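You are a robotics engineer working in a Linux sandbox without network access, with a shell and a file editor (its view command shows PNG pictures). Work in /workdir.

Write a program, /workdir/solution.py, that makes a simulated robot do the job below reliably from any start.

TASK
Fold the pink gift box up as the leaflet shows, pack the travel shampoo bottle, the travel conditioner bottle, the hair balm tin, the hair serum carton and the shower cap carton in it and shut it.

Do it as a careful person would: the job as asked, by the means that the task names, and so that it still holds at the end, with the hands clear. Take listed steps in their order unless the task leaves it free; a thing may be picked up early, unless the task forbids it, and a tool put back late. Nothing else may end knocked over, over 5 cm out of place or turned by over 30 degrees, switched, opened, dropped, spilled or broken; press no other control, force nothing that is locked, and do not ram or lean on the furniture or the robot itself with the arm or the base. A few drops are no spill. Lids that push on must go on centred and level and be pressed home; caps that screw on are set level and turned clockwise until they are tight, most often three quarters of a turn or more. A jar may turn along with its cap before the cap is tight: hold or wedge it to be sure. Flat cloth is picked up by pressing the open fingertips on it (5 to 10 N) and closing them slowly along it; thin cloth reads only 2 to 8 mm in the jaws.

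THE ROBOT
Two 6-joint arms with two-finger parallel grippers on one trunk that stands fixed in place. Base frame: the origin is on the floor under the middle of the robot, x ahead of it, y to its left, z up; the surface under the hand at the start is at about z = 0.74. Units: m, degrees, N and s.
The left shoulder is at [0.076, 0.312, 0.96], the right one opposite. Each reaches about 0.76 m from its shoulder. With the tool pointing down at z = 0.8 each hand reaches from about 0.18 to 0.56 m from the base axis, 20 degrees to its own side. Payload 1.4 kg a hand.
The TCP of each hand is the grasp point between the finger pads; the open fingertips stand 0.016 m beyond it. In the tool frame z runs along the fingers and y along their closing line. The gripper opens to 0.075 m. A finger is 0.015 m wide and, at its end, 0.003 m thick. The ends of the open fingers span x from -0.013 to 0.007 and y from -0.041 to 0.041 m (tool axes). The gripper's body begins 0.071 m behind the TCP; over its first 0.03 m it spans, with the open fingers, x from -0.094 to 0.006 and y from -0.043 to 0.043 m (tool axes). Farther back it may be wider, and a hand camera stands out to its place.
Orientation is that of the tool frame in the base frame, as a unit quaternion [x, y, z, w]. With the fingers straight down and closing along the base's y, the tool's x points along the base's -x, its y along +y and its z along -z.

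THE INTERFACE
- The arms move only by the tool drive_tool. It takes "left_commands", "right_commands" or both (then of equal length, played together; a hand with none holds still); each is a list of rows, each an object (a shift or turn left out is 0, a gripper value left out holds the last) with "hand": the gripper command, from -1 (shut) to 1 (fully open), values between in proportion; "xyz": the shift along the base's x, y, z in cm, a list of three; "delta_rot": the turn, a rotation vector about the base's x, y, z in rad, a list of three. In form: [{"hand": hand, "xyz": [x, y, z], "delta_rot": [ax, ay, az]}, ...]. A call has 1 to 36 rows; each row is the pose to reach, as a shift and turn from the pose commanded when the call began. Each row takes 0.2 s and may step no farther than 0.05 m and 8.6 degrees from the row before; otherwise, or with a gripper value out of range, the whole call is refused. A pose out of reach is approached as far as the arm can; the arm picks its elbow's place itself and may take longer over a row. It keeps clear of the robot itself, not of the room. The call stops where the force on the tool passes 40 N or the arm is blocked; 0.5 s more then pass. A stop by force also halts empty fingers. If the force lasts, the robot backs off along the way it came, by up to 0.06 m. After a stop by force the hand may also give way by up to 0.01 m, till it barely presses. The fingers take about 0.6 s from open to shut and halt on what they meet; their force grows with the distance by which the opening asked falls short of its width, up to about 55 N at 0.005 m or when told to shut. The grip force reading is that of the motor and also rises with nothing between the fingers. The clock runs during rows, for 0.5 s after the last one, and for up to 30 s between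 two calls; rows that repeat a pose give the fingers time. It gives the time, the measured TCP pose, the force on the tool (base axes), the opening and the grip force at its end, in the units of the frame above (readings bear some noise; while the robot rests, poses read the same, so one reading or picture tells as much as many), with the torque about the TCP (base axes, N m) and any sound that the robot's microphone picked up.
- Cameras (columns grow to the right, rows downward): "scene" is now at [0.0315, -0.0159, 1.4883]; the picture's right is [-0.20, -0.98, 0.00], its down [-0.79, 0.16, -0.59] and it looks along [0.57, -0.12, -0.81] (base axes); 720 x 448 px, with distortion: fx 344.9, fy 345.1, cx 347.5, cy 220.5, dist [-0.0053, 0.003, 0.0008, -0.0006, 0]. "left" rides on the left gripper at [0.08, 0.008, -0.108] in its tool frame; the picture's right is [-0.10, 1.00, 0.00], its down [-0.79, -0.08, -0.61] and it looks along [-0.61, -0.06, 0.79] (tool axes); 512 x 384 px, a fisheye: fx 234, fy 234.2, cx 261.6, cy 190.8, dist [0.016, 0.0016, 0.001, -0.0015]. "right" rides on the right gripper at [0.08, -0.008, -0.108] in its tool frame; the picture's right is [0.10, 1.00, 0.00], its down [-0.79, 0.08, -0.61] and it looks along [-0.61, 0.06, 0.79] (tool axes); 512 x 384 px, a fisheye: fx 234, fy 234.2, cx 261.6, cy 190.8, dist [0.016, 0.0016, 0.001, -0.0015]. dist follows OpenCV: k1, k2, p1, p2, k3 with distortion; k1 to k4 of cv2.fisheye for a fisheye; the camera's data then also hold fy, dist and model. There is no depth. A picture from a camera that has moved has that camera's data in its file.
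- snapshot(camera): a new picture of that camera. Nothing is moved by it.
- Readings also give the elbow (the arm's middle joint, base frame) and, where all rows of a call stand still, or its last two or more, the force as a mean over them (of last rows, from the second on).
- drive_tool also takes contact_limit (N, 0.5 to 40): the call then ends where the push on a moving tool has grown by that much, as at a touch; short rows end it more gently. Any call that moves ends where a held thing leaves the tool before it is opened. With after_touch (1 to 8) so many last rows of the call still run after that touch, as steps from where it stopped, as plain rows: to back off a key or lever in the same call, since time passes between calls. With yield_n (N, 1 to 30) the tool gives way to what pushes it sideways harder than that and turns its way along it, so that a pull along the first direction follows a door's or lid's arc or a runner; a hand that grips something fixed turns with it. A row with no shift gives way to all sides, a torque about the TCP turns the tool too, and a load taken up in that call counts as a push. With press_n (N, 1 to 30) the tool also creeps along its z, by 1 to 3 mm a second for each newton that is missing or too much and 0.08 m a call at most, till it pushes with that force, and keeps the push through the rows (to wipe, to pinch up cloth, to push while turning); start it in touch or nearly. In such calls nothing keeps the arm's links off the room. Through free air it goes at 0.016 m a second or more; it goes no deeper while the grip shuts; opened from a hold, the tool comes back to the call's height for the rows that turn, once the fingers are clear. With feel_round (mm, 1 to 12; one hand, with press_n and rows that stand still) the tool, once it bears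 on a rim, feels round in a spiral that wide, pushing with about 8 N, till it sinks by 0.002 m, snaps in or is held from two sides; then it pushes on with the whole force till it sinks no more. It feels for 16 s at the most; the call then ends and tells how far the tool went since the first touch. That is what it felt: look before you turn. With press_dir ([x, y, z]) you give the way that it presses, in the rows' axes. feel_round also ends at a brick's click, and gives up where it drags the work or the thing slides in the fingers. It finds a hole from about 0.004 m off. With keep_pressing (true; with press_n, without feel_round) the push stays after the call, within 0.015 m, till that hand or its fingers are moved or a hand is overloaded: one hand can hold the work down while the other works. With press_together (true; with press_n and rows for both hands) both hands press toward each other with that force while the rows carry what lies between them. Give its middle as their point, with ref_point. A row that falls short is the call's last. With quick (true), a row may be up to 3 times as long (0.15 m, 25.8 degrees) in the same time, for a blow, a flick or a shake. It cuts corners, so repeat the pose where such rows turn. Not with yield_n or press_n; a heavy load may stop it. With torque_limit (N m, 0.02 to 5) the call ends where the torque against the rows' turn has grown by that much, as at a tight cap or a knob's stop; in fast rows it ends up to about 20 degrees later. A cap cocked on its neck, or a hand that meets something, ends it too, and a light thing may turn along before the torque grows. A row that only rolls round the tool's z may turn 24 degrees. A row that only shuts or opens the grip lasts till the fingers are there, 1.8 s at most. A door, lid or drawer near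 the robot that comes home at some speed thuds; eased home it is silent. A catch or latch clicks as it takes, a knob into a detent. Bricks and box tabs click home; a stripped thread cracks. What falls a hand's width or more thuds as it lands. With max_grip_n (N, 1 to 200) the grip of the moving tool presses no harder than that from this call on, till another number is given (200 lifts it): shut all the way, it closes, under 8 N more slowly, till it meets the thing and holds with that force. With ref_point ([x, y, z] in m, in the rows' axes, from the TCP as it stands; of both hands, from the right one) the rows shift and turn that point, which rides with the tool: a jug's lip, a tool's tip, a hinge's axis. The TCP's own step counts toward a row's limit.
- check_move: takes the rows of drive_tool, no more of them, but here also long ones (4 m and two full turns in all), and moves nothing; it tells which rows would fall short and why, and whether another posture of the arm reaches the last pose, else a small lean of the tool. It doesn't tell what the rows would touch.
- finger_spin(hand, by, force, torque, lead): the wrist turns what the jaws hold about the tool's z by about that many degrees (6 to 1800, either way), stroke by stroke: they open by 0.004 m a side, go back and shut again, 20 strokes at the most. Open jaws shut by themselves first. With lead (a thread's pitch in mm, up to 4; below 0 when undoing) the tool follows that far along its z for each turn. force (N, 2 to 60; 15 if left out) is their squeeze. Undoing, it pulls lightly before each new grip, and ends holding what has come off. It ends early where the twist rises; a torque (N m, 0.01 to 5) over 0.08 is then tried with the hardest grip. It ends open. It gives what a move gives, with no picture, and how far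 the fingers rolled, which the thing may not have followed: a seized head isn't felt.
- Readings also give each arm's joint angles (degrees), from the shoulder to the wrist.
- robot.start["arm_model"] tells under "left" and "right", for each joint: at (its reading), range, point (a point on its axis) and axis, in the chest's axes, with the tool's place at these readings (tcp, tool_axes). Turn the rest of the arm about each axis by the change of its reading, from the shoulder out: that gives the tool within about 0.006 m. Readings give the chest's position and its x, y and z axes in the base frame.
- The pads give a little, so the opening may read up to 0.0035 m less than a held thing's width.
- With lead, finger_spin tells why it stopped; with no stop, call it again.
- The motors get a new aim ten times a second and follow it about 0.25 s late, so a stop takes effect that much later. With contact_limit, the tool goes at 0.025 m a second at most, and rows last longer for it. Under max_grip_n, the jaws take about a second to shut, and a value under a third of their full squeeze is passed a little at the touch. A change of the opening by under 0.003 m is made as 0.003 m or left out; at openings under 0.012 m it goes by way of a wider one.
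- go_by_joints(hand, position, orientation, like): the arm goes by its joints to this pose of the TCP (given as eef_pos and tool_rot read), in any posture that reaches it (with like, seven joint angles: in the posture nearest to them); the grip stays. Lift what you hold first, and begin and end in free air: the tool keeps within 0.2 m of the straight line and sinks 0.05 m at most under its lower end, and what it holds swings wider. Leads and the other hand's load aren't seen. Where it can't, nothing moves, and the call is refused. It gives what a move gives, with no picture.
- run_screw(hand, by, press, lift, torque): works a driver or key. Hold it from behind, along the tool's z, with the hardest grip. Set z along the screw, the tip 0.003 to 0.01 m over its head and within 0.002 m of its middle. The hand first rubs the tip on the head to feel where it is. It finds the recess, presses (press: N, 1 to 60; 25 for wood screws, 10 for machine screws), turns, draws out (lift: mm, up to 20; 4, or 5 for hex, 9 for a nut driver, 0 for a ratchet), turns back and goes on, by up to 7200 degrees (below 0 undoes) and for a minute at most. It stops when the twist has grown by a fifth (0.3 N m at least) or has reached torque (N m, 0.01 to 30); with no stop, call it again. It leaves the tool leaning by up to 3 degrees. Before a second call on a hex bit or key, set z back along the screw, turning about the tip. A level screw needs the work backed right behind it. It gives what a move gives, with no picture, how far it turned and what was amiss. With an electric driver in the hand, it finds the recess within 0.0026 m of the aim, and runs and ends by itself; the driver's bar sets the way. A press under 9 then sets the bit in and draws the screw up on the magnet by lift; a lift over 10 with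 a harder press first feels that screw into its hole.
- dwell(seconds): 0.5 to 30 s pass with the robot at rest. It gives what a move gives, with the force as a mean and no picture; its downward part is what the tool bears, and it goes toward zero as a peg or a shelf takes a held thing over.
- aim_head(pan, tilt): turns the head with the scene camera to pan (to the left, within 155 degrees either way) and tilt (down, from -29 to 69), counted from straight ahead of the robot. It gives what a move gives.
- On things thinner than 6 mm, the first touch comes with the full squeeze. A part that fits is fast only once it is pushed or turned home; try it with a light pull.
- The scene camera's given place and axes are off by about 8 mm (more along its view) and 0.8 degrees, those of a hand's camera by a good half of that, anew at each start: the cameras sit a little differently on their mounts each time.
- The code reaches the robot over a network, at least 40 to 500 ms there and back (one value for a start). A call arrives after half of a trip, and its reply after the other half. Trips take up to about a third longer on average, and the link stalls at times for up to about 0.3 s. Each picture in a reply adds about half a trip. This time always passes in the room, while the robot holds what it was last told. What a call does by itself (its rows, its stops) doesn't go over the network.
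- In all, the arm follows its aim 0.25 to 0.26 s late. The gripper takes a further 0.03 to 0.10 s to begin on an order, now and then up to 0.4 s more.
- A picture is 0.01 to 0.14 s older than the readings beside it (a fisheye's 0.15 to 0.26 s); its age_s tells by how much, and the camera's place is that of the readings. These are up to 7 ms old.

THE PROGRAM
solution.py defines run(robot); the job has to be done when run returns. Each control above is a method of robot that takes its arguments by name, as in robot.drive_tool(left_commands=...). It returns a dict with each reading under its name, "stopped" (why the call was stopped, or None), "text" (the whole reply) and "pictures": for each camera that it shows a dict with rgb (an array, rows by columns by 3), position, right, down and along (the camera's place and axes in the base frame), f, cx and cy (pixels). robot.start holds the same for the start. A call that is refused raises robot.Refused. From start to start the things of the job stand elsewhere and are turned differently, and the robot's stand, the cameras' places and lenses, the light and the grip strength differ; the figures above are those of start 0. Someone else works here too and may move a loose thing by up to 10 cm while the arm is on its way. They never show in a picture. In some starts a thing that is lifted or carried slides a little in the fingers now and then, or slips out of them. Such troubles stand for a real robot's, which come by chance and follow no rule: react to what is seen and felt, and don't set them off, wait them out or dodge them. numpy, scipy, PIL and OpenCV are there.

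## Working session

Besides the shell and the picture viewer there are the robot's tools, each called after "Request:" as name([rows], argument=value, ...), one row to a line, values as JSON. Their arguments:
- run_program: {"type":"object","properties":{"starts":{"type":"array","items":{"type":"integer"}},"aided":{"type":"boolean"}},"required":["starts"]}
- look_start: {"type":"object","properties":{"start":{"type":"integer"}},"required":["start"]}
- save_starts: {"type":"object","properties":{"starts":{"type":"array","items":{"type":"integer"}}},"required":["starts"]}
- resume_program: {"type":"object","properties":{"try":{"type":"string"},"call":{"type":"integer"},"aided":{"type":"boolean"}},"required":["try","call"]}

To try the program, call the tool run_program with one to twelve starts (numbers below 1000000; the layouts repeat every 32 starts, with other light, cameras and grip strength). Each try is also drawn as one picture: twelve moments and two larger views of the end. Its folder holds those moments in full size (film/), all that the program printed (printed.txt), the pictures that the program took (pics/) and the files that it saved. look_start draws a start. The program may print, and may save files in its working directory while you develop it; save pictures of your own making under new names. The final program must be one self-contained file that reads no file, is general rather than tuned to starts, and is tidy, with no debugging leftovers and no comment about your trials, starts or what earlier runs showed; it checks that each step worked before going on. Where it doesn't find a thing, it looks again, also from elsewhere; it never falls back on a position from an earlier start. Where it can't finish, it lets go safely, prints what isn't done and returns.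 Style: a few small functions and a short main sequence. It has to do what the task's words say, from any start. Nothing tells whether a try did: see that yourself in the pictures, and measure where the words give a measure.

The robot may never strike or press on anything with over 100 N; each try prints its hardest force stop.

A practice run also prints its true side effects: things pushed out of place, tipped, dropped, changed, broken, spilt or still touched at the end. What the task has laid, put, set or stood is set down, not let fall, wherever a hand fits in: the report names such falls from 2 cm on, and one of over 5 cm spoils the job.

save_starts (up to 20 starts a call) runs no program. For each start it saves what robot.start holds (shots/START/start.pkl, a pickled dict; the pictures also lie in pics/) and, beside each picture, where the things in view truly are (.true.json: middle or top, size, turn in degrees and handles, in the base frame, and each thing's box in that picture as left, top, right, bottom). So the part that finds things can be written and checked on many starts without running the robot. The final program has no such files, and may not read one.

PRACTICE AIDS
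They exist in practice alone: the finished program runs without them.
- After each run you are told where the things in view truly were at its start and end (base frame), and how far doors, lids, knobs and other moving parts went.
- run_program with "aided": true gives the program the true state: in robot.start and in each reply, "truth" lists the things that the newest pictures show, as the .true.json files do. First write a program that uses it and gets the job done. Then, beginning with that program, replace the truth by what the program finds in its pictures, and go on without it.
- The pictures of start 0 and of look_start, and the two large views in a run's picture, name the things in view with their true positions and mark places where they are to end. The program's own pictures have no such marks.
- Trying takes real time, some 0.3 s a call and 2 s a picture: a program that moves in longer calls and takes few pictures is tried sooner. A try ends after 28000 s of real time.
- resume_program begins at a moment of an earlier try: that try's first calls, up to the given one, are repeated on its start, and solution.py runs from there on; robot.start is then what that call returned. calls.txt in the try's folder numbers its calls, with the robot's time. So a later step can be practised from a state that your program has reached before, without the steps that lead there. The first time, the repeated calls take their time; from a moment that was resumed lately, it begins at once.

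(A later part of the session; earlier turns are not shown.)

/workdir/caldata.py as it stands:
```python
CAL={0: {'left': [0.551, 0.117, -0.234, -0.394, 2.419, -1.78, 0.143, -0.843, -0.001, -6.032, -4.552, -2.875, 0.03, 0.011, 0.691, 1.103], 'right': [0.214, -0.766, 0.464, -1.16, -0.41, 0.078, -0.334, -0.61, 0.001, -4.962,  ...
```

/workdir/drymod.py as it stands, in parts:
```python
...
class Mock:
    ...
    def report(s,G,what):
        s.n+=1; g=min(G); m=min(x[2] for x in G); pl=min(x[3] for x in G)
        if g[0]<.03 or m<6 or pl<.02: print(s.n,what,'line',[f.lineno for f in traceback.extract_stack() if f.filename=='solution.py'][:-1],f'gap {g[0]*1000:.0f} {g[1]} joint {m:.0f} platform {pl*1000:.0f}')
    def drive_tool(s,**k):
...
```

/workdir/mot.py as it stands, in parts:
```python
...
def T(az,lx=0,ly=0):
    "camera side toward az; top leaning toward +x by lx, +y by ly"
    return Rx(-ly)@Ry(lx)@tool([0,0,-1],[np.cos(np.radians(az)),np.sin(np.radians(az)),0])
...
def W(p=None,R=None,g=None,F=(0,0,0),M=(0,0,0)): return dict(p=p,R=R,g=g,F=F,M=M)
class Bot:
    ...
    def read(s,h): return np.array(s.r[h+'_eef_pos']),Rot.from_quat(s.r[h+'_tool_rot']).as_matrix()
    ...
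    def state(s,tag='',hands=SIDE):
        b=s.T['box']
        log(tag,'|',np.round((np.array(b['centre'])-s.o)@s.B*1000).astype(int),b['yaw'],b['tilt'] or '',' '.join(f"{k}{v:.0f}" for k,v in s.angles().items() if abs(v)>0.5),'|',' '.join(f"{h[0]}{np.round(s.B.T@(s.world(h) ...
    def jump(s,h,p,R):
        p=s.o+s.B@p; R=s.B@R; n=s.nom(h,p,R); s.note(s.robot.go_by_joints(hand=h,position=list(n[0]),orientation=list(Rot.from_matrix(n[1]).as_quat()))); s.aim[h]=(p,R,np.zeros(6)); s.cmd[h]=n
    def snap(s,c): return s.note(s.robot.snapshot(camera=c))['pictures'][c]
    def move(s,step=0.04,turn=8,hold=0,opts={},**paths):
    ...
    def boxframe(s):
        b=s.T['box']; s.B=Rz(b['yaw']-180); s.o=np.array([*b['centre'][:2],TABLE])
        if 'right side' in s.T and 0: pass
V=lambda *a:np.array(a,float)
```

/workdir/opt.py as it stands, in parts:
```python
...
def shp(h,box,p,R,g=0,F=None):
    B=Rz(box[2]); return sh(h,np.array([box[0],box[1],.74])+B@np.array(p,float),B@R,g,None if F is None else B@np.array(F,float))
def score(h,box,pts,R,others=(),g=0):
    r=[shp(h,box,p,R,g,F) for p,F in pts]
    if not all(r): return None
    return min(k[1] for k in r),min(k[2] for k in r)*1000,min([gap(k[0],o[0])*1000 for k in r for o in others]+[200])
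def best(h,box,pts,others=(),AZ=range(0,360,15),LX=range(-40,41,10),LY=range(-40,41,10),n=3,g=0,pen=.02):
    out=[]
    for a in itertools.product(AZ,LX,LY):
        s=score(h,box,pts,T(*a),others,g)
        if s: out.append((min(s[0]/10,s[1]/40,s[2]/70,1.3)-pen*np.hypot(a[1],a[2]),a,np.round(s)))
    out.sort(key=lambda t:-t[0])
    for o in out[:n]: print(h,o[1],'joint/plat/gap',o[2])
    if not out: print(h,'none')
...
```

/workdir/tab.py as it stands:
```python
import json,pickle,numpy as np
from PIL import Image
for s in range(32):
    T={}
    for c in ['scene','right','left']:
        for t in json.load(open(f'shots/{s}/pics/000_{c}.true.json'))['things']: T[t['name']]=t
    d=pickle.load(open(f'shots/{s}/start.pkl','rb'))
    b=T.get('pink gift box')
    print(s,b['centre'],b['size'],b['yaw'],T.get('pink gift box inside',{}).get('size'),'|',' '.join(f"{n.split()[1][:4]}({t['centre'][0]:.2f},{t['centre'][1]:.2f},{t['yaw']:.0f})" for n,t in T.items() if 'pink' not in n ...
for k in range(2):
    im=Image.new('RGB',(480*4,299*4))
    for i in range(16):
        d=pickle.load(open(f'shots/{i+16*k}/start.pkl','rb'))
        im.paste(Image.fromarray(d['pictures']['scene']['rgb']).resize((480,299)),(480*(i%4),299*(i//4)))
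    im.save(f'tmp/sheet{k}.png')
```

Request:
resume_program(try="018_start0", call=7, aided=true)

```text
start 0: the program ran to its end; ended at 48 s after 24 calls; force stops 0; side effects: care box right side is still touched; picture: runs/032_start0/film.png
truly, at the start (base frame, m): pink gift box middle [0.461, -0.174, 0.741], turned 164.0 degrees; travel shampoo bottle middle [0.52, 0.21, 0.75], turned -56.0 degrees; pink gift box inside top [0.461, -0.176, 0.743], turned 164.0 degrees; travel conditioner bottle middle [0.324, 0.156, 0.75], turned 165.0 degrees; hair balm tin middle [0.475, 0.343, 0.75], turned 72.0 degrees; hair serum carton middle [0.641, 0.108, 0.75], turned 29.0 degrees; shower cap carton middle [0.51, 0.11, 0.749], turned -103.0 degrees; pink gift box right side middle [0.35, -0.141, 0.741], turned to 0.0 degrees (shut 90.0, open 0.0); pink gift box right front ear middle [0.381, -0.034, 0.741], turned to -0.0 degrees (shut 90.0, open 0.0); pink gift box right back ear middle [0.319, -0.248, 0.741], turned to 0.0 degrees (shut 90.0, open 0.0); pink gift box front wall middle [0.492, -0.067, 0.741], turned to -0.0 degrees (shut 90.0, open 0.0); pink gift box wall top middle [0.5, -0.04, 0.741], turned to -0.0 degrees (shut 90.0, open 0.0); pink gift box inner wall middle [0.508, -0.014, 0.741], turned to 0.0 degrees (shut 90.0, open 0.0); pink gift box back wall middle [0.43, -0.281, 0.741], turned to -0.0 degrees (shut 90.0, open 0.0); pink gift box right lid wing middle [0.298, -0.356, 0.741], turned to 0.0 degrees (shut 90.0, open 0.0); pink gift box left side middle [0.573, -0.207, 0.741], turned to 0.0 degrees (shut 90.0, open 0.0)
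truly, at the end (base frame, m): pink gift box middle [0.387, -0.119, 0.743], turned 173.0 degrees; travel shampoo bottle middle [0.52, 0.21, 0.75], turned -56.0 degrees; pink gift box inside top [0.387, -0.121, 0.744], turned 173.0 degrees; travel conditioner bottle middle [0.324, 0.156, 0.75], turned 165.0 degrees; hair balm tin middle [0.475, 0.343, 0.75], turned 72.0 degrees; hair serum carton middle [0.641, 0.108, 0.75], turned 29.0 degrees; shower cap carton middle [0.51, 0.11, 0.749], turned -103.0 degrees; pink gift box left side middle [0.502, -0.134, 0.745], turned to 0.8 degrees (shut 90.0, open 0.0); pink gift box right side middle [0.272, -0.104, 0.741], turned to 0.7 degrees (shut 90.0, open 0.0); pink gift box right front ear middle [0.286, 0.007, 0.742], turned to 1.0 degrees (shut 90.0, open 0.0); pink gift box left back ear middle [0.488, -0.244, 0.745], turned to -0.2 degrees (shut 90.0, open 0.0); pink gift box left front ear middle [0.516, -0.023, 0.745], turned to -0.3 degrees (shut 90.0, open 0.0); pink gift box back wall middle [0.373, -0.23, 0.743], turned to -0.1 degrees (shut 90.0, open 0.0); pink gift box front wall middle [0.401, -0.009, 0.743], turned to 0.4 degrees (shut 90.0, open 0.0); pink gift box wall top middle [0.405, 0.019, 0.743], turned to -0.1 degrees (shut 90.0, open 0.0); pink gift box right back ear middle [0.258, -0.214, 0.742], turned to 0.2 degrees (shut 90.0, open 0.0)
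truly, parts that move: pink gift box right side turns from 90 (shut) to 0 (open) degrees: 0 at the start, -0.1 to 31.4 on the way, 0.7 at the end; pink gift box right front ear turns from 90 (shut) to 0 (open) degrees: -0 at the start, -0 to 1 on the way, 1 at the end; pink gift box right back ear turns from 90 (shut) to 0 (open) degrees: 0 at the start, 0 to 0.2 on the way, 0.2 at the end; pink gift box front wall turns from 90 (shut) to 0 (open) degrees: -0 at the start, -0 to 0.4 on the way, 0.4 at the end; pink gift box wall top turns from 90 (shut) to 0 (open) degrees: -0 at the start, -0.1 to -0 on the way, -0.1 at the end; pink gift box inner wall turns from 90 (shut) to 0 (open) degrees: 0 at the start, 0 to 0.2 on the way, 0.2 at the end; pink gift box back wall turns from 90 (shut) to 0 (open) degrees: -0 at the start, -0.1 to 9.2 on the way, -0.1 at the end; pink gift box right lid wing turns from 90 (shut) to 0 (open) degrees: 0 at the start, 0 to 0.3 on the way, 0.3 at the end
```

```bash
cd /workdir && ./show -p right; cat runs/032*/printed.txt
```

```text
touch | [0 0 2] 176.0 RF1 | l[ 2 4 -2] a2 F[ 4 0 -21] o0 r[-7 0 1] a2 F[-8 2 -3] o60 
up | [-14 1 51] 176.0 32 RS31 LS5 RF1 BW9 | l[ 2 4 -3] a2 F[ 4 -1 -22] o0 r[-4 0 -1] a1 F[-8 1 -3] o60 
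back | [0 0 3] 176.0 1 RS1 RF1 | l[ 0 4 -3] a1 F[ 0 0 -20] o0 r[-1 -1 0] a0 F[ 1 1 -4] o60 
push | [0 0 3] 176.0 1 RS1 RF1 | l[ 3 4 -3] a2 F[ 6 -2 -20] o0 r[-9 2 0] a2 F[-10 3 -3] o61 
wait | [0 0 3] 176.0 1 RS1 RF1 | l[ 3 4 -3] a2 F[ 6 -2 -21] o0 r[-9 2 0] a2 F[-10 3 -3] o61 
wait | [0 0 3] 176.0 1 RS1 RF1 | l[ 3 4 -3] a2 F[ 7 -2 -21] o0 r[-9 2 0] a2 F[-11 3 -2] o61 
wait | [0 0 3] 176.0 1 RS1 RF1 | l[ 3 4 -3] a2 F[ 7 -1 -21] o0 r[-9 2 0] a2 F[-10 4 -3] o61 
wait | [0 0 3] 176.0 1 RS1 RF1 | l[ 3 4 -3] a2 F[ 7 -1 -20] o0 r[-9 2 0] a2 F[-11 3 -2] o61 
wait | [0 0 3] 176.0 1 RS1 RF1 | l[ 3 4 -3] a2 F[ 6 -2 -21] o0 r[-9 2 0] a2 F[-10 3 -2] o61 
wait | [0 0 3] 176.0 1 RS1 RF1 | l[ 3 4 -3] a2 F[ 6 -1 -22] o0 r[-9 2 0] a2 F[-11 3 -3] o61 
wait | [0 0 3] 176.0 1 RS1 RF1 | l[ 3 4 -3] a2 F[ 7 -2 -21] o0 r[-9 2 0] a2 F[-11 3 -4] o61 
wait | [0 0 3] 176.0 1 RS1 RF1 | l[ 3 4 -3] a2 F[ 7 -2 -21] o0 r[-9 2 0] a2 F[-10 4 -3] o61 
wait | [0 0 3] 176.0 1 RS1 RF1 | l[ 3 4 -3] a2 F[ 7 -3 -20] o0 r[-9 2 0] a2 F[-11 4 -2] o61 
wait | [0 0 3] 176.0 1 RS1 RF1 | l[ 3 4 -3] a2 F[ 6 -3 -20] o0 r[-9 2 0] a2 F[-9 4 -3] o61 
in | [-4 -3 5] 174.0 2 RS2 LS5 RF1 | l[ 0 5 -3] a1 F[ 2 -1 -21] o0 r[35 -3 6] a7 F[-8 1 0] o60 
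pinch | [-6 -4 3] 173.0 1 RS1 LS1 RF1 | r[ 2 -1 2] a1 F[0 0 0] o0 
over | [-6 -4 2] 173.0 LS1 RF1 | r[-8 -4 -9] a2 F[-2 0 0] o0 
free | [-6 -4 3] 173.0 1 RS1 LS1 RF1 | r[-1 1 1] a0 F[0 0 0] o30 

3 pics
```

```bash
cd /workdir && cat > body.py <<'X'
sind=lambda a:np.sin(np.radians(a)); cosd=lambda a:np.cos(np.radians(a))
X=.0915; L=.0495
OTHER={'left':'right','right':'left'}
def pad(s,R,x,y,z,f=0,fz=0,g=.06,k=0):
    ax=R[:,1]*np.sign(R[0,1]*s); F=V(-s*f,f*k,fz); return W(V(s*x,y,z)-ax*g/2,R,g,F,np.cross(ax*g/2,F))
def far(b,top,wait,push=8,y=-.04,yh=.05):
    hold=V(-.125,yh,.003); k=(yh-y)/.266; A=2*X+L; E=X+L
    P=lambda *a,lean=6:pad(1,T(90,lean),a[0],y,*a[1:],k=k)
    held=lambda f:W(hold,F=(f/3,-f*k/3,-22))
    b.move(left=[W(hold+[0,0,.04],T(90,0,5),0),W(hold+[0,0,.008]),W(hold,F=(0,0,-4)),held(0)],right=[P(E+.008,.04),P(E+.008,.008),P(E+.008,0,0,-3)],step=.03); b.state('down')
    b.move(left=[held(0),held(push)],right=[P(E,0,3,-3),P(E,0,push,-3)],step=.006)
    arc=lambda t,up:P(A*cosd(t)-X,A*sind(t),push*cosd(t)+.7*sind(t),.7*cosd(t)-push*sind(t)+up,lean=6-t/4)
    b.move(left=[held(push)],right=[arc(t,2.5) for t in np.linspace(0,top,6)[1:]]); b.state('up')
    if wait: b.move(right=[arc(top,2.5)],hold=wait*5); b.state('held')
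    b.move(left=[held(push)],right=[arc(t,0) for t in np.linspace(top,15,4)[1:]]); b.state('back')
    b.move(left=[held(0)],right=[P(E+.015,A*sind(15)),P(E+.015,.06)]); b.state('off')
    b.move(left=[W(hold),W(hold+[0,0,.05])]); b.state('free'); b.move(left=[W()],hold=15); b.state('later'); b.boxframe()
def run(robot):
    b=Bot(robot,CAL[0]); b.boxframe()
    b.jump('left',V(-.1,.15,.1),T(90)); b.jump('right',V(.1,-.05,.08),T(90))
    far(b,34,0); far(b,34,4); far(b,48,0)
X
./mk && ./dry .393 -.115 -4
```

```text
3 drive line [151, 148, 137] gap 106 fore/upper joint 13 platform 16
4 drive line [151, 148, 138] gap 85 body/finger joint 13 platform 16
7 drive line [151, 148, 143] gap 106 body/finger joint 13 platform 16
10 drive line [151, 148, 137] gap 106 fore/upper joint 13 platform 16
11 drive line [151, 148, 138] gap 85 body/finger joint 13 platform 16
15 drive line [151, 148, 143] gap 106 body/finger joint 13 platform 16
18 drive line [151, 148, 137] gap 106 fore/upper joint 13 platform 16
19 drive line [151, 148, 138] gap 85 body/finger joint 13 platform 16
22 drive line [151, 148, 143] gap 106 body/finger joint 13 platform 16
time 49.800000000000146 calls 24
```

Request:
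resume_program(try="018_start0", call=7, aided=true)

```text
start 0: the program ran to its end; ended at 64 s after 24 calls; force stops 1, the hardest at 40 N; side effects: none; picture: runs/033_start0/film.png
truly, at the start (base frame, m): pink gift box middle [0.461, -0.174, 0.741], turned 164.0 degrees; travel shampoo bottle middle [0.52, 0.21, 0.75], turned -56.0 degrees; pink gift box inside top [0.461, -0.176, 0.743], turned 164.0 degrees; travel conditioner bottle middle [0.324, 0.156, 0.75], turned 165.0 degrees; hair balm tin middle [0.475, 0.343, 0.75], turned 72.0 degrees; hair serum carton middle [0.641, 0.108, 0.75], turned 29.0 degrees; shower cap carton middle [0.51, 0.11, 0.749], turned -103.0 degrees; pink gift box right side middle [0.35, -0.141, 0.741], turned to 0.0 degrees (shut 90.0, open 0.0); pink gift box right front ear middle [0.381, -0.034, 0.741], turned to -0.0 degrees (shut 90.0, open 0.0); pink gift box right back ear middle [0.319, -0.248, 0.741], turned to 0.0 degrees (shut 90.0, open 0.0); pink gift box front wall middle [0.492, -0.067, 0.741], turned to -0.0 degrees (shut 90.0, open 0.0); pink gift box wall top middle [0.5, -0.04, 0.741], turned to -0.0 degrees (shut 90.0, open 0.0); pink gift box inner wall middle [0.508, -0.014, 0.741], turned to 0.0 degrees (shut 90.0, open 0.0); pink gift box back wall middle [0.43, -0.281, 0.741], turned to -0.0 degrees (shut 90.0, open 0.0); pink gift box right lid wing middle [0.298, -0.356, 0.741], turned to 0.0 degrees (shut 90.0, open 0.0); pink gift box left side middle [0.573, -0.207, 0.741], turned to 0.0 degrees (shut 90.0, open 0.0)
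truly, at the end (base frame, m): pink gift box middle [0.39, -0.112, 0.742], turned 175.0 degrees; travel shampoo bottle middle [0.52, 0.21, 0.75], turned -56.0 degrees; pink gift box inside top [0.39, -0.114, 0.743], turned 175.0 degrees; travel conditioner bottle middle [0.324, 0.156, 0.75], turned 165.0 degrees; hair balm tin middle [0.475, 0.343, 0.75], turned 72.0 degrees; hair serum carton middle [0.641, 0.108, 0.75], turned 29.0 degrees; shower cap carton middle [0.51, 0.11, 0.749], turned -103.0 degrees; pink gift box right side middle [0.275, -0.103, 0.748], turned to 14.4 degrees (shut 90.0, open 0.0); pink gift box right front ear middle [0.285, 0.009, 0.748], turned to 1.3 degrees (shut 90.0, open 0.0); pink gift box left side middle [0.506, -0.121, 0.742], turned to 1.2 degrees (shut 90.0, open 0.0); pink gift box left back ear middle [0.497, -0.232, 0.742], turned to 0.0 degrees (shut 90.0, open 0.0); pink gift box front wall middle [0.399, -0.001, 0.742], turned to 0.8 degrees (shut 90.0, open 0.0); pink gift box wall top middle [0.401, 0.027, 0.742], turned to -0.1 degrees (shut 90.0, open 0.0); pink gift box back wall middle [0.381, -0.223, 0.742], turned to -0.0 degrees (shut 90.0, open 0.0); pink gift box left front ear middle [0.515, -0.009, 0.742], turned to -0.0 degrees (shut 90.0, open 0.0); pink gift box right back ear middle [0.267, -0.213, 0.748], turned to 0.1 degrees (shut 90.0, open 0.0)
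truly, parts that move: pink gift box right side turns from 90 (shut) to 0 (open) degrees: 0 at the start, -0.2 to 45.8 on the way, 14.4 at the end; pink gift box right front ear turns from 90 (shut) to 0 (open) degrees: -0 at the start, -0 to 1.6 on the way, 1.3 at the end; pink gift box right back ear turns from 90 (shut) to 0 (open) degrees: 0 at the start, 0 to 0.1 on the way, 0.1 at the end; pink gift box front wall turns from 90 (shut) to 0 (open) degrees: -0 at the start, -0 to 1.9 on the way, 0.8 at the end; pink gift box wall top turns from 90 (shut) to 0 (open) degrees: -0 at the start, -0.1 to -0 on the way, -0.1 at the end; pink gift box inner wall turns from 90 (shut) to 0 (open) degrees: 0 at the start, 0 to 0.2 on the way, 0.1 at the end; pink gift box back wall turns from 90 (shut) to 0 (open) degrees: -0 at the start, -0.1 to 12 on the way, -0 at the end; pink gift box right lid wing turns from 90 (shut) to 0 (open) degrees: 0 at the start, 0 to 0.3 on the way, 0.3 at the end
```

```bash
cd /workdir && sed -i 's/or pl<.02/or pl<.01/' dry; ./show -p right -x l; cat runs/033*/printed.txt
```

```text
down | [0 0 2] 176.0 RF1 | r[0 0 0] a0 F[2 1 0] o60 stopped in row 9 (right hand): the force on the tool passed its limit at 40 N (the readings are from after the stop); the commanded pose is now the measured one 
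up | [-14 1 51] 176.0 32 RS32 LS5 RF1 BW9 | r[-5 1 -1] a1 F[-7 1 -2] o60 
back | [-3 0 24] 175.0 14 RS14 LS4 RF1 FW2 BW3 | r[-7 1 1] a1 F[-5 3 -1] o60 
off | [0 0 6] 175.0 3 RS3 LS1 RF1 FW1 | r[ 1 -1 0] a1 F[3 1 0] o60 
free | [-1 1 1] 176.0 RS8 LS1 RF1 FW1 | r[ 1 -1 0] a1 F[2 0 0] o60 
later | [-1 1 1] 176.0 RS8 LS1 RF1 FW1 | r[ 1 -1 0] a1 F[1 0 0] o60 
down | [0 0 3] 175.0 1 RS1 LS1 RF1 FW1 | r[-1 -3 0] a1 F[ 1 1 -3] o60 
up | [-15 0 53] 176.0 34 RS33 LS5 RF1 FW1 BW10 | r[-7 1 -2] a2 F[-7 1 -2] o60 
held | [-16 0 53] 176.0 34 RS34 LS5 RF1 FW1 BW10 | r[-8 1 -2] a2 F[-6 2 -2] o60 
back | [-4 0 28] 176.0 17 RS16 LS3 RF1 FW1 BW4 | r[-9 3 1] a2 F[-4 2 -2] o60 
off | [ 0 0 12] 175.0 7 RS6 LS1 RF1 FW2 BW1 | r[2 0 3] a0 F[3 0 0] o60 
free | [-1 1 2] 176.0 RS12 LS1 RF1 FW1 | r[2 1 2] a0 F[1 0 0] o60 
later | [-1 1 2] 176.0 RS12 LS1 RF1 FW1 | r[2 1 2] a0 F[0 0 0] o60 
down | [0 0 3] 176.0 1 RS1 LS1 RF1 FW1 | r[ 0 -2 0] a0 F[ 1 1 -4] o60 
up | [-29 2 71] 177.0 47 RS46 LS5 RF2 FW2 BW12 | r[-5 4 -2] a2 F[-5 0 -2] o60 
back | [-10 -1 43] 175.0 27 RS27 LS12 RF2 FW2 BW7 | r[-37 11 4] a8 F[-5 1 -4] o60 
off | [ 0 0 12] 175.0 6 RS6 LS1 RF2 FW2 BW1 | r[0 2 4] a0 F[-2 -1 0] o59 
free | [-1 1 2] 175.0 RS14 LS1 RF1 FW1 | r[0 1 3] a0 F[1 0 0] o59 
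later | [-1 1 2] 175.0 RS14 LS1 RF1 FW1 | r[0 1 2] a0 F[1 0 0] o59 
```

```bash
cd /workdir
cat > body.py <<'X'
sind=lambda a:np.sin(np.radians(a)); cosd=lambda a:np.cos(np.radians(a))
X=.0915; L=.0495; E=X+L
OTHER={'left':'right','right':'left'}
def pad(s,R,x,y,z,f=0,fz=0,g=.075,k=0):
    ax=R[:,1]*np.sign(R[0,1]*s); F=V(-s*f,f*k,fz); return W(V(s*x,y,z)-ax*g/2,R,g,F,np.cross(ax*g/2,F))
def far(b,top=38,push=8,y=-.04,yh=.05):
    hold=V(-.125,yh,.003); k=(yh-y)/.266; A=2*X+L
    P=lambda *a,lean=5:pad(1,T(90,lean),a[0],y,*a[1:],k=k)
    held=lambda f:W(hold,F=(f/3,-f*k/3,-22))
    b.move(left=[W(hold+[0,0,.04],T(90,0,5),0),W(hold+[0,0,.008]),W(),W(hold,F=(0,0,-4)),held(0)],right=[P(E+.008,.04),P(E+.008,.008),P(E+.008,.003),P(E+.008,0,0,-3)],step=.03); b.state('down')
    b.move(left=[held(0),held(push)],right=[P(E,0,3,-3),P(E,0,push,-3)],step=.006)
    arc=lambda t,up:P(A*cosd(t)-X,A*sind(t),push*cosd(t)+.7*sind(t),.7*cosd(t)-push*sind(t)+up,lean=5-t/5)
    b.move(left=[held(push)],right=[arc(t,2.5) for t in np.linspace(0,top,6)[1:]],hold=10); b.state('up')
    b.move(left=[held(push)],right=[arc(t,0) for t in np.linspace(top,14,4)[1:]]); b.state('back')
    b.move(left=[held(0)],right=[P(E+.012,A*sind(14)),P(E+.012,.01,lean=10),P(E+.012,.002,lean=10)],step=.02); b.state('off'); b.snap('right')
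    b.move(left=[held(0),held(10)],right=[P(E,.002,3,lean=10),P(E,.002,10,lean=10)],step=.006); b.state('push')
    b.move(right=[P(E-.002,.002,10,-2,lean=0)],turn=4); b.state('level')
    m=.013
    for t,f in[(30,8),(45,5),(60,3),(80,2.5)]:
        b.move(left=[held(f)],right=[P(X+L*cosd(t),L*sind(min(t,50))-m,f,1,lean=0)],step=.006); b.state(f'arc{t}')
    b.snap('right')
def overbend(b,h,s,az,y,lean,to=20,wait=1):
    c=V(s*X,y,.0014); R=T(az,lean*s)
    b.move(**{h:[W(c-R[:,2]*.016,R,0)]},hold=2,step=.01); b.state('pinch',[h])
    R=T(az,-to*s)
    b.move(**{h:[W(c-R[:,2]*.016,R,F=(0,0,-2))]},hold=wait); b.state('over',[h])
    b.move(**{h:[W(c+[0,0,.016],T(az)),W(g=.05),W()]}); b.state('free',[h])
def run(robot):
    b=Bot(robot,CAL[0]); b.boxframe()
    b.jump('left',V(-.1,.15,.1),T(90)); b.jump('right',V(.1,-.05,.08),T(90))
    far(b); b.move(left=[W(V(-.125,.05,.003)),W(V(-.125,.1,.08))]); overbend(b,'right',1,90,-.04,5); b.snap('right')
X
./mk && ./dry .393 -.115 -4
```

```text
time 30.199999999999967 calls 17
```

Request:
resume_program(try="018_start0", call=7, aided=true)

```text
start 0: the program ran to its end; ended at 43 s after 20 calls; force stops 0; side effects: none; picture: runs/034_start0/film.png
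truly, at the start (base frame, m): pink gift box middle [0.461, -0.174, 0.741], turned 164.0 degrees; travel shampoo bottle middle [0.52, 0.21, 0.75], turned -56.0 degrees; pink gift box inside top [0.461, -0.176, 0.743], turned 164.0 degrees; travel conditioner bottle middle [0.324, 0.156, 0.75], turned 165.0 degrees; hair balm tin middle [0.475, 0.343, 0.75], turned 72.0 degrees; hair serum carton middle [0.641, 0.108, 0.75], turned 29.0 degrees; shower cap carton middle [0.51, 0.11, 0.749], turned -103.0 degrees; pink gift box right side middle [0.35, -0.141, 0.741], turned to 0.0 degrees (shut 90.0, open 0.0); pink gift box right front ear middle [0.381, -0.034, 0.741], turned to -0.0 degrees (shut 90.0, open 0.0); pink gift box right back ear middle [0.319, -0.248, 0.741], turned to 0.0 degrees (shut 90.0, open 0.0); pink gift box front wall middle [0.492, -0.067, 0.741], turned to -0.0 degrees (shut 90.0, open 0.0); pink gift box wall top middle [0.5, -0.04, 0.741], turned to -0.0 degrees (shut 90.0, open 0.0); pink gift box inner wall middle [0.508, -0.014, 0.741], turned to 0.0 degrees (shut 90.0, open 0.0); pink gift box back wall middle [0.43, -0.281, 0.741], turned to -0.0 degrees (shut 90.0, open 0.0); pink gift box right lid wing middle [0.298, -0.356, 0.741], turned to 0.0 degrees (shut 90.0, open 0.0); pink gift box left side middle [0.573, -0.207, 0.741], turned to 0.0 degrees (shut 90.0, open 0.0)
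truly, at the end (base frame, m): pink gift box middle [0.361, -0.108, 0.742], turned 172.0 degrees; travel shampoo bottle middle [0.52, 0.21, 0.75], turned -56.0 degrees; pink gift box inside top [0.361, -0.11, 0.743], turned 172.0 degrees; travel conditioner bottle middle [0.324, 0.156, 0.75], turned 165.0 degrees; hair serum carton middle [0.641, 0.108, 0.75], turned 29.0 degrees; shower cap carton middle [0.51, 0.11, 0.749], turned -103.0 degrees; pink gift box left side middle [0.476, -0.123, 0.744], turned to 4.7 degrees (shut 90.0, open 0.0); pink gift box left back ear middle [0.461, -0.233, 0.744], turned to -0.4 degrees (shut 90.0, open 0.0); pink gift box right front ear middle [0.262, 0.019, 0.746], turned to 0.9 degrees (shut 90.0, open 0.0); pink gift box right side middle [0.246, -0.093, 0.746], turned to 9.9 degrees (shut 90.0, open 0.0); pink gift box front wall middle [0.376, 0.002, 0.742], turned to 0.2 degrees (shut 90.0, open 0.0); pink gift box wall top middle [0.38, 0.03, 0.742], turned to -0.2 degrees (shut 90.0, open 0.0); pink gift box back wall middle [0.346, -0.218, 0.742], turned to -0.3 degrees (shut 90.0, open 0.0); pink gift box left front ear middle [0.491, -0.012, 0.743], turned to -0.2 degrees (shut 90.0, open 0.0); pink gift box inner wall middle [0.383, 0.057, 0.742], turned to 0.1 degrees (shut 90.0, open 0.0); pink gift box left lid wing middle [0.437, -0.341, 0.742], turned to 0.2 degrees (shut 90.0, open 0.0)
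truly, parts that move: pink gift box right side turns from 90 (shut) to 0 (open) degrees: 0 at the start, -0.1 to 10.9 on the way, 9.9 at the end; pink gift box right front ear turns from 90 (shut) to 0 (open) degrees: -0 at the start, -0 to 1 on the way, 0.9 at the end; pink gift box right back ear turns from 90 (shut) to 0 (open) degrees: 0 at the start, 0 to 0.1 on the way, 0.1 at the end; pink gift box front wall turns from 90 (shut) to 0 (open) degrees: -0 at the start, -0 to 1.2 on the way, 0.2 at the end; pink gift box wall top turns from 90 (shut) to 0 (open) degrees: -0 at the start, -0.2 to -0 on the way, -0.2 at the end; pink gift box inner wall turns from 90 (shut) to 0 (open) degrees: 0 at the start, 0 to 0.2 on the way, 0.1 at the end; pink gift box back wall turns from 90 (shut) to 0 (open) degrees: -0 at the start, -0.3 to 3.1 on the way, -0.3 at the end; pink gift box right lid wing turns from 90 (shut) to 0 (open) degrees: 0 at the start, 0 to 0.3 on the way, 0.3 at the end
```

```bash
cd /workdir && ./show -p right -x l -w 400; cat runs/034*/printed.txt
```

```text
down | [0 0 2] 176.0 RF1 | r[-2 -2 0] a1 F[ 0 1 -3] o75 
up | [0 0 7] 175.0 3 RS3 RF1 BW1 | r[-53 3 -8] a12 F[2 0 0] o75 
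back | [0 0 7] 175.0 3 RS3 RF1 BW1 | r[-70 8 -5] a14 F[ 2 0 -1] o75 
off | [0 0 7] 175.0 3 RS3 RF1 BW1 | r[1 1 3] a0 F[-1 0 0] o75 
push | [0 0 7] 175.0 4 RS4 RF1 BW1 | r[-9 3 1] a2 F[-12 3 0] o75 
level | [-1 0 2] 175.0 LS18 RF1 | r[-8 1 0] a2 F[-12 4 -2] o75 
arc30 | [-1 -1 7] 175.0 4 RS4 LS14 RF1 BW1 | r[-3 1 1] a1 F[-9 3 -1] o75 
arc45 | [-2 -1 14] 175.0 8 RS8 LS10 RF1 FW1 BW2 | r[4 1 3] a1 F[-7 2 -2] o75 
arc60 | [-2 -1 17] 175.0 10 RS10 LS10 RF1 FW1 BW3 | r[14 0 6] a3 F[-3 2 0] o75 
arc80 | [-3 -1 19] 175.0 11 RS11 LS12 RF1 FW1 BW3 | r[29 1 12] a6 F[-7 1 0] o75 
pinch | [-32 5 2] 172.0 RS10 LS5 RF1 | r[1 0 2] a1 F[-1 0 0] o0 
over | [-32 5 2] 172.0 RS10 LS5 RF1 | r[-10 -3 -10] a2 F[-1 0 0] o0 
free | [-32 5 2] 172.0 RS10 LS5 RF1 | r[-1 1 0] a0 F[ 1 0 -1] o50 

3 pics
```

```bash
cd /workdir
cat > /tmp/s1.py <<'X'
import sys; sys.path.insert(0,'/workdir')
from opt import *
for box in((.393,-.115,-4),(.39,-.10,0),(.39,-.10,-15),(.39,-.10,15),(.39,-.06,0),(.41,-.06,-15)):
  for y in(.05,):
    for az in(90,270):
        o=[]
        for x,z,lean,f in((-.104,.008,10,0),(-.104,.008,10,10),(-.1,.003,0,10),(-.096,.012,-15,9),(-.096,.012,-15,0),(-.0915,.016,-22,0)):
            s=score('left',box,[((x,y,z),(f,0,0))],T(az,-lean),g=.075); o.append('--' if s is None else '%.0f/%.0f'%s[:2])
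        print(box,y,az,o)
X
python3 /tmp/s1.py; python3 tab.py | head -40 | cut -c1-200
```

```text
(0.393, -0.115, -4) 0.05 90 ['35/26', '34/69', '29/91', '18/117', '16/66', '--']
(0.393, -0.115, -4) 0.05 270 ['--', '--', '--', '--', '--', '--']
(0.39, -0.1, 0) 0.05 90 ['36/24', '36/64', '31/89', '22/115', '21/60', '9/66']
(0.39, -0.1, 0) 0.05 270 ['--', '--', '--', '--', '--', '--']
(0.39, -0.1, -15) 0.05 90 ['42/23', '41/65', '35/87', '23/111', '19/70', '4/83']
(0.39, -0.1, -15) 0.05 270 ['--', '--', '--', '--', '--', '2/83']
(0.39, -0.1, 15) 0.05 90 ['29/19', '29/49', '26/78', '20/106', '21/51', '15/57']
(0.39, -0.1, 15) 0.05 270 ['--', '--', '--', '--', '--', '--']
(0.39, -0.06, 0) 0.05 90 ['43/24', '42/63', '38/88', '29/114', '28/60', '18/66']
(0.39, -0.06, 0) 0.05 270 ['--', '--', '--', '--', '--', '--']
(0.41, -0.06, -15) 0.05 90 ['46/43', '44/86', '38/108', '27/131', '23/90', '9/103']
(0.41, -0.06, -15) 0.05 270 ['--', '--', '--', '3/160', '6/97', '8/103']
0 [0.461, -0.174, 0.741] [0.183, 0.173, 0.003] 164.0 [0.156, 0.136] | sham(0.52,0.21,-56) cond(0.32,0.16,165) balm(0.47,0.34,72) seru(0.64,0.11,29) cap(0.51,0.11,-103)
1 [0.458, -0.279, 0.741] [0.183, 0.173, 0.003] 165.0 [0.156, 0.136] | sham(0.37,0.04,57) cond(0.66,0.14,110) balm(0.55,0.25,-28) seru(0.62,-0.04,175) cap(0.52,0.04,123)
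2 [0.405, -0.216, 0.741] [0.183, 0.173, 0.003] -142.0 [0.156, 0.136] | sham(0.41,0.05,-15) cond(0.40,0.15,-165) balm(0.52,0.05,54) seru(0.62,-0.03,170) cap(0.55,0.18,145)
3 [0.466, -0.191, 0.741] [0.183, 0.173, 0.003] -169.0 [0.156, 0.136] | sham(0.43,0.16,-39) cond(0.26,0.09,-95) balm(0.32,0.22,-7) seru(0.61,0.06,-70) cap(0.56,0.26,174)
4 [0.412, -0.222, 0.741] [0.183, 0.173, 0.003] 160.0 [0.156, 0.136] | sham(0.32,0.18,-129) cond(0.48,0.04,-62) balm(0.43,0.20,29) seru(0.59,0.08,-118) cap(0.59,0.20,-88)
5 [0.428, -0.12, 0.741] [0.183, 0.173, 0.003] 155.0 [0.156, 0.136] | sham(0.53,0.15,101) cond(0.28,0.18,168) balm(0.60,0.31,-132) seru(0.61,0.11,29) cap(0.42,0.27,-170)
6 [0.472, -0.173, 0.741] [0.183, 0.173, 0.003] 157.0 [0.156, 0.136] | sham(0.32,0.09,-132) cond(0.45,0.17,110) balm(0.56,0.07,-35) seru(0.53,0.24,-124) cap(0.34,0.20,4)
7 [0.495, -0.25, 0.741] [0.183, 0.173, 0.003] -155.0 [0.156, 0.136] | sham(0.56,0.14,-31) cond(0.62,0.24,-167) balm(0.43,0.16,21) seru(0.68,0.06,117) cap(0.57,-0.01,136)
8 [0.465, -0.19, 0.741] [0.183, 0.173, 0.003] -168.0 [0.156, 0.136] | sham(0.54,0.07,-33) cond(0.39,0.11,5) balm(0.37,0.21,-166) seru(0.67,0.05,102) cap(0.59,0.21,61)
9 [0.459, -0.259, 0.741] [0.183, 0.173, 0.003] 171.0 [0.156, 0.136] | sham(0.48,0.02,14) cond(0.29,0.04,-62) balm(0.38,0.11,84) seru(0.50,0.23,-154) cap(0.63,0.14,-52)
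10 [0.489, -0.312, 0.741] [0.183, 0.173, 0.003] 152.0 [0.156, 0.136] | sham(0.45,-0.05,-75) cond(0.55,0.00,-87) balm(0.49,0.15,-98) seru(0.70,0.04,-93) cap(0.60,0.10,19)
11 [0.382, -0.1, 0.741] [0.183, 0.173, 0.003] 149.0 [0.156, 0.136] | sham(0.54,0.13,162) cond(0.29,0.15,92) balm(0.66,0.28,15) seru(0.48,0.28,-10) cap(0.67,0.17,-123)
12 [0.487, -0.28, 0.741] [0.183, 0.173, 0.003] -177.0 [0.156, 0.136] | sham(0.41,-0.04,-32) cond(0.39,0.12,-26) balm(0.48,0.19,82) seru(0.67,-0.02,142) cap(0.51,0.02,129)
13 [0.484, -0.276, 0.741] [0.183, 0.173, 0.003] 157.0 [0.156, 0.136] | sham(0.39,-0.02,43) cond(0.42,0.14,98) balm(0.54,0.18,43) seru(0.59,-0.04,-30) cap(0.71,0.11,37)
14 [0.409, -0.271, 0.741] [0.183, 0.173, 0.003] 148.0 [0.156, 0.136] | sham(0.42,0.20,23) cond(0.32,-0.00,92) balm(0.56,0.17,41) seru(0.41,-0.01,-168) cap(0.64,0.03,20)
15 [0.514, -0.231, 0.741] [0.183, 0.173, 0.003] 172.0 [0.156, 0.136] | sham(0.67,0.04,-154) cond(0.60,0.18,174) balm(0.43,0.18,86) seru(0.53,0.09,117) cap(0.41,0.05,-159)
16 [0.504, -0.108, 0.741] [0.183, 0.173, 0.003] 160.0 [0.156, 0.136] | sham(0.46,0.32,10) cond(0.70,0.22,-111) balm(0.39,0.14,-99) seru(0.62,0.26,-64) cap(0.59,0.39,41)
17 [0.484, -0.224, 0.741] [0.183, 0.173, 0.003] 172.0 [0.156, 0.136] | sham(0.48,0.02,-31) cond(0.53,0.26,-114) balm(0.52,0.14,138) seru(0.63,0.09,8) cap(0.26,0.07,-82)
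18 [0.5, -0.284, 0.741] [0.183, 0.173, 0.003] -164.0 [0.156, 0.136] | sham(0.32,-0.05,116) cond(0.61,0.12,144) balm(0.48,0.20,111) seru(0.58,0.04,2) cap(0.39,0.12,-111)
19 [0.49, -0.18, 0.741] [0.183, 0.173, 0.003] 164.0 [0.156, 0.136] | sham(0.31,0.21,-133) cond(0.50,0.09,-84) balm(0.45,0.30,131) seru(0.38,0.07,-89) cap(0.62,0.20,163)
20 [0.503, -0.195, 0.741] [0.183, 0.173, 0.003] 172.0 [0.156, 0.136] | sham(0.49,0.10,112) cond(0.32,0.00,42) balm(0.40,0.17,123) seru(0.55,0.28,-47) cap(0.59,0.12,-99)
21 [0.467, -0.285, 0.741] [0.183, 0.173, 0.003] 167.0 [0.156, 0.136] | sham(0.56,0.06,8) cond(0.43,0.07,130) balm(0.41,0.20,51) seru(0.70,0.06,-34) cap(0.34,-0.03,-147)
22 [0.528, -0.155, 0.741] [0.183, 0.173, 0.003] 155.0 [0.156, 0.136] | sham(0.70,0.08,-99) cond(0.57,0.26,-105) balm(0.62,0.10,-78) seru(0.43,0.16,124) cap(0.69,0.19,27)
23 [0.457, -0.138, 0.741] [0.183, 0.173, 0.003] 163.0 [0.156, 0.136] | sham(0.45,0.11,-1) cond(0.49,0.42,103) balm(0.35,0.11,-131) seru(0.38,0.29,-22) cap(0.63,0.26,89)
24 [0.488, -0.088, 0.741] [0.183, 0.173, 0.003] -168.0 [0.156, 0.136] | sham(0.40,0.32,-12) cond(0.55,0.22,-33) balm(0.42,0.22,-152) seru(0.31,0.15,105) cap(0.51,0.39,-101)
25 [0.42, -0.226, 0.741] [0.183, 0.173, 0.003] -170.0 [0.156, 0.136] | sham(0.53,0.18,-164) cond(0.41,0.10,170) balm(0.65,0.04,47) seru(0.57,0.09,123) cap(0.30,0.04,12)
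26 [0.485, -0.272, 0.741] [0.183, 0.173, 0.003] 169.0 [0.156, 0.136] | sham(0.43,0.20,-108) cond(0.35,-0.03,-61) balm(0.54,0.13,-162) seru(0.60,-0.03,-69) cap(0.48,0.03,-34)
27 [0.422, -0.27, 0.741] [0.183, 0.173, 0.003] -150.0 [0.156, 0.136] | sham(0.49,0.26,70) cond(0.36,-0.01,53) balm(0.49,0.02,101) seru(0.55,0.10,166) cap(0.64,0.05,0)
28 [0.5, -0.082, 0.741] [0.183, 0.173, 0.003] 167.0 [0.156, 0.136] | sham(0.38,0.19,159) cond(0.67,0.24,-77) balm(0.55,0.40,-109) seru(0.52,0.28,-86) cap(0.40,0.30,161)
29 [0.499, -0.244, 0.741] [0.183, 0.173, 0.003] 173.0 [0.156, 0.136] | sham(0.60,-0.02,-11) cond(0.46,0.06,-16) balm(0.54,0.21,12) seru(0.58,0.10,-79) cap(0.74,0.05,101)
30 [0.509, -0.245, 0.741] [0.183, 0.173, 0.003] 167.0 [0.156, 0.136] | sham(0.49,0.08,-23) cond(0.44,0.18,180) balm(0.40,-0.01,-110) seru(0.70,0.10,-103) cap(0.61,0.07,36)
31 [0.547, -0.227, 0.741] [0.183, 0.173, 0.003] 164.0 [0.156, 0.136] | sham(0.47,0.01,82) cond(0.37,0.03,42) balm(0.44,0.16,-141) seru(0.63,0.00,-70) cap(0.53,0.23,139)
```

```bash
cd /workdir && cat > body.py <<'X'
sind=lambda a:np.sin(np.radians(a)); cosd=lambda a:np.cos(np.radians(a))
X=.0915; L=.0495; E=X+L
OTHER={'left':'right','right':'left'}
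def pad(s,lean,x,y,z,f=0,fz=0,press=0,g=.075,k=0,m=0):
    "outer pad (m above its tip) at |x|,y,z; f push inward, fz lift; press = inner tip's push down"
    R=T(90,s*lean); ax=R[:,1]*np.sign(R[0,1]*s); F=V(-s*f,f*k,fz); N=V(0,0,-press); r=ax*g/2-R[:,2]*m
    return W(V(s*x,y,z)-r,R,g,F+N,np.cross(r,F)+np.cross(-ax*g/2,N))
def raise_side(b,h,s,y,k,held,m):
    o=OTHER[h]; P=lambda lean,x,z,*a,**kw:pad(s,lean,x,y,z,*a,k=k,**kw)
    b.move(**{o:[held(0),held(10)],h:[P(10,E,.002,3),P(10,E,.002,10)]},step=.006); b.state('push')
    rows=[]
    for lean,f in((0,10),(-8,10),(-16,9)):
        z=m*cosd(lean)-.075*sind(lean)-.001; t=np.degrees(np.arcsin(z/L)); rows.append(P(lean,X+L*cosd(t),z,f,1,3,m=m))
    b.move(**{h:rows},turn=4); b.state('tilt')
    b.move(**{o:[held(6),held(4)],h:[P(-12,X+L*cosd(60),L*sind(60),6,m=m),P(-4,X+.012,L,4.5,m=m+.012)]},step=.008); b.state('arc')
    c=V(s*X,y,.0014); R=T(90)
    b.move(**{o:[held(3),held(0)],h:[P(0,X+.004,.016,3),W(c+[0,0,.015],R,0)]},hold=2,step=.008); b.state('pinch')
    R=T(90,-21*s)
    b.move(**{h:[W(c-R[:,2]*.015,R,F=(0,0,-2),M=(0,-s*.17,0))]},hold=8); b.state('over')
    b.move(**{h:[W(c+[0,0,.015],T(90)),W(g=.03),W()]}); b.state('free')
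def far(b,top=38,push=8,y=-.05,yh=.05):
    hold=V(-.125,yh,.003); k=(yh-y)/.266; A=2*X+L
    P=lambda x,z,*a,lean=5:pad(1,lean,x,y,z,*a,k=k)
    held=lambda f:W(hold,F=(f/3,-f*k/3,-22))
    b.move(left=[W(hold+[0,0,.04],T(90,0,5),0),W(hold+[0,0,.008]),W(),W(hold,F=(0,0,-4)),held(0)],right=[P(E+.008,.04),P(E+.008,.008),P(E+.008,.003),P(E+.008,0,0,-3)],step=.03); b.state('down')
    b.move(left=[held(0),held(push)],right=[P(E,0,3,-3),P(E,0,push,-3)],step=.006)
    arc=lambda t,up:P(A*cosd(t)-X,A*sind(t),push*cosd(t)+sind(t),cosd(t)-push*sind(t)+up,lean=5-t/5)
    b.move(left=[held(push)],right=[arc(t,2.5) for t in np.linspace(0,top,6)[1:]],hold=5); b.state('up')
    b.move(left=[held(push)],right=[arc(t,0) for t in np.linspace(top,14,4)[1:]]); b.state('back')
    b.move(left=[held(0)],right=[P(E+.012,A*sind(14)),P(E+.012,.01,lean=10),P(E+.012,.002,lean=10)],step=.02); b.state('off')
    raise_side(b,'right',1,y,k,held,.014)
    b.move(left=[W(hold),W(hold+[0,0,.05],g=.075)],right=[W(V(X,y,.07))]); b.state('far done')
def near(b,y=.05):
    hold=V(.06,-.06,.003); k=(hold[1]-y)/.2
    held=lambda f:W(hold,F=(-f/3,-f*k/3,-22))
    b.move(left=[pad(-1,10,E+.012,y,.05),pad(-1,10,E+.012,y,.01),pad(-1,10,E+.012,y,.002)],right=[W(hold+[0,0,.07],T(90,0,-20),0),W(hold+[0,0,.008]),W(),W(hold,F=(0,0,-4)),held(0)],step=.03); b.state('down')
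    raise_side(b,'left',-1,y,k,held,.008)
    b.move(right=[W(hold),W(hold+[0,0,.08])],left=[W(V(-X,y,.08))]); b.state('near done')
def run(robot):
    b=Bot(robot,CAL[0]); b.boxframe(); b.snap('scene')
    b.jump('left',V(-.1,.15,.1),T(90)); b.jump('right',V(.1,-.05,.08),T(90))
    far(b); b.boxframe(); near(b); b.snap('scene')
X
./mk && ./dry .393 -.115 -4
```

```text
16 drive line [172, 169, 164, 137] gap -2 finger/cam joint 21 platform 26
17 drive line [172, 169, 164, 141] gap -22 finger/cam joint 21 platform 83
18 drive line [172, 169, 164, 142] gap -19 finger/cam joint 21 platform 111
19 drive line [172, 169, 164, 144] gap 1 finger/cam joint 21 platform 61
ValueError('out of reach left [ 0.3106 -0.0591  0.7554] [ 51.1624  80.7882  25.324   89.7658  70.9369 -42.8407]') [172, 169, 164, 146, 101, 83]
time 40.20000000000004 calls 19
```

```bash
cd /workdir && cat > /tmp/s1.py <<'X'
import sys; sys.path.insert(0,'/workdir')
from opt import *
box=(.39,-.09,0)
ot=[shp('left',box,(x,.06,z),T(90,-lean),.075,(f,0,0)) for x,z,lean,f in((-.104,.008,10,10),(-.096,.012,-16,9),(-.0915,.016,-22,0))]
for p in((.06,-.06,0),(.07,-.02,0)):
    best('right',box,[(p,(-3,0,-22)),(p,None)],ot,AZ=range(90,330,30),LX=range(-10,41,10),LY=range(-40,1,10),pen=.005)
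X
python3 /tmp/s1.py
```

```text
right (180, 10, -40) joint/plat/gap [ 27. 155.  75.]
right (180, 10, -30) joint/plat/gap [ 27. 155.  64.]
right (210, 20, -40) joint/plat/gap [  9. 211.  72.]
right (90, 20, -20) joint/plat/gap [ 19. 226.  45.]
right (240, 20, -40) joint/plat/gap [ 13. 244.  50.]
right (90, 20, -30) joint/plat/gap [ 21. 224.  45.]
```

```bash
cd /workdir && python3 - <<'X'
s=open('body.py').read()
s=s.replace("T(90,0,-20),0)","T(180,10,-35),0)").replace("def near(b,y=.05)","def near(b,y=.06)")
s=s.replace("    b.move(left=[W(hold),W(hold+[0,0,.05],g=.075)],right=[W(V(X,y,.07))]); b.state('far done')\n",
"""    b.move(left=[W(hold),W(hold+[0,0,.05],g=.075)],right=[W(g=0)],hold=2); b.state('far done')
    b.move(right=[W(V(X,y+.025,.0164),T(93))],step=.01); b.move(right=[W(g=.03),W(),W(V(X,y+.025,.08))])
""")
open('body.py','w').write(s)
X
./mk && ./dry .393 -.09 0
```

```text
8 drive line [173, 170, 158, 137] gap 58 body/finger joint 4 platform 14
9 drive line [173, 170, 158, 141] gap 49 body/finger joint 12 platform 30
time 50.600000000000165 calls 24
```

Request:
resume_program(try="018_start0", call=7, aided=true)

```text
start 0: the program ran to its end; ended at 64 s after 26 calls; force stops 0; side effects: none; picture: runs/035_start0/film.png
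truly, at the start (base frame, m): pink gift box middle [0.461, -0.174, 0.741], turned 164.0 degrees; travel shampoo bottle middle [0.52, 0.21, 0.75], turned -56.0 degrees; pink gift box inside top [0.461, -0.176, 0.743], turned 164.0 degrees; travel conditioner bottle middle [0.324, 0.156, 0.75], turned 165.0 degrees; hair balm tin middle [0.475, 0.343, 0.75], turned 72.0 degrees; hair serum carton middle [0.641, 0.108, 0.75], turned 29.0 degrees; shower cap carton middle [0.51, 0.11, 0.749], turned -103.0 degrees; pink gift box right side middle [0.35, -0.141, 0.741], turned to 0.0 degrees (shut 90.0, open 0.0); pink gift box right front ear middle [0.381, -0.034, 0.741], turned to -0.0 degrees (shut 90.0, open 0.0); pink gift box right back ear middle [0.319, -0.248, 0.741], turned to 0.0 degrees (shut 90.0, open 0.0); pink gift box front wall middle [0.492, -0.067, 0.741], turned to -0.0 degrees (shut 90.0, open 0.0); pink gift box wall top middle [0.5, -0.04, 0.741], turned to -0.0 degrees (shut 90.0, open 0.0); pink gift box inner wall middle [0.508, -0.014, 0.741], turned to 0.0 degrees (shut 90.0, open 0.0); pink gift box back wall middle [0.43, -0.281, 0.741], turned to -0.0 degrees (shut 90.0, open 0.0); pink gift box right lid wing middle [0.298, -0.356, 0.741], turned to 0.0 degrees (shut 90.0, open 0.0); pink gift box left side middle [0.573, -0.207, 0.741], turned to 0.0 degrees (shut 90.0, open 0.0)
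truly, at the end (base frame, m): pink gift box middle [0.388, -0.114, 0.741], turned 172.0 degrees; travel shampoo bottle middle [0.52, 0.21, 0.75], turned -56.0 degrees; pink gift box inside top [0.388, -0.116, 0.743], turned 172.0 degrees; travel conditioner bottle middle [0.324, 0.156, 0.75], turned 165.0 degrees; hair balm tin middle [0.475, 0.343, 0.75], turned 72.0 degrees; hair serum carton middle [0.641, 0.108, 0.75], turned 29.0 degrees; shower cap carton middle [0.51, 0.11, 0.749], turned -103.0 degrees; pink gift box right front ear middle [0.289, 0.013, 0.747], turned to 0.9 degrees (shut 90.0, open 0.0); pink gift box right side middle [0.273, -0.098, 0.746], turned to 11.3 degrees (shut 90.0, open 0.0); pink gift box left back ear middle [0.487, -0.239, 0.747], turned to 0.0 degrees (shut 90.0, open 0.0); pink gift box back wall middle [0.373, -0.224, 0.742], turned to 0.2 degrees (shut 90.0, open 0.0); pink gift box left side middle [0.502, -0.129, 0.747], turned to 12.2 degrees (shut 90.0, open 0.0); pink gift box front wall middle [0.403, -0.004, 0.742], turned to 0.5 degrees (shut 90.0, open 0.0); pink gift box wall top middle [0.407, 0.024, 0.742], turned to -0.1 degrees (shut 90.0, open 0.0); pink gift box inner wall middle [0.41, 0.051, 0.742], turned to 0.1 degrees (shut 90.0, open 0.0); pink gift box left lid wing middle [0.463, -0.347, 0.742], turned to 0.2 degrees (shut 90.0, open 0.0)
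truly, parts that move: pink gift box right side turns from 90 (shut) to 0 (open) degrees: 0 at the start, -0.1 to 35.4 on the way, 11.3 at the end; pink gift box right front ear turns from 90 (shut) to 0 (open) degrees: -0 at the start, -0 to 1.1 on the way, 0.9 at the end; pink gift box right back ear turns from 90 (shut) to 0 (open) degrees: 0 at the start, 0 to 0.2 on the way, 0.2 at the end; pink gift box front wall turns from 90 (shut) to 0 (open) degrees: -0 at the start, -0 to 1.6 on the way, 0.5 at the end; pink gift box wall top turns from 90 (shut) to 0 (open) degrees: -0 at the start, -0.1 to -0 on the way, -0.1 at the end; pink gift box inner wall turns from 90 (shut) to 0 (open) degrees: 0 at the start, 0 to 0.2 on the way, 0.1 at the end; pink gift box back wall turns from 90 (shut) to 0 (open) degrees: -0 at the start, -0.1 to 9.9 on the way, 0.2 at the end; pink gift box right lid wing turns from 90 (shut) to 0 (open) degrees: 0 at the start, 0 to 0.3 on the way, 0.3 at the end
```

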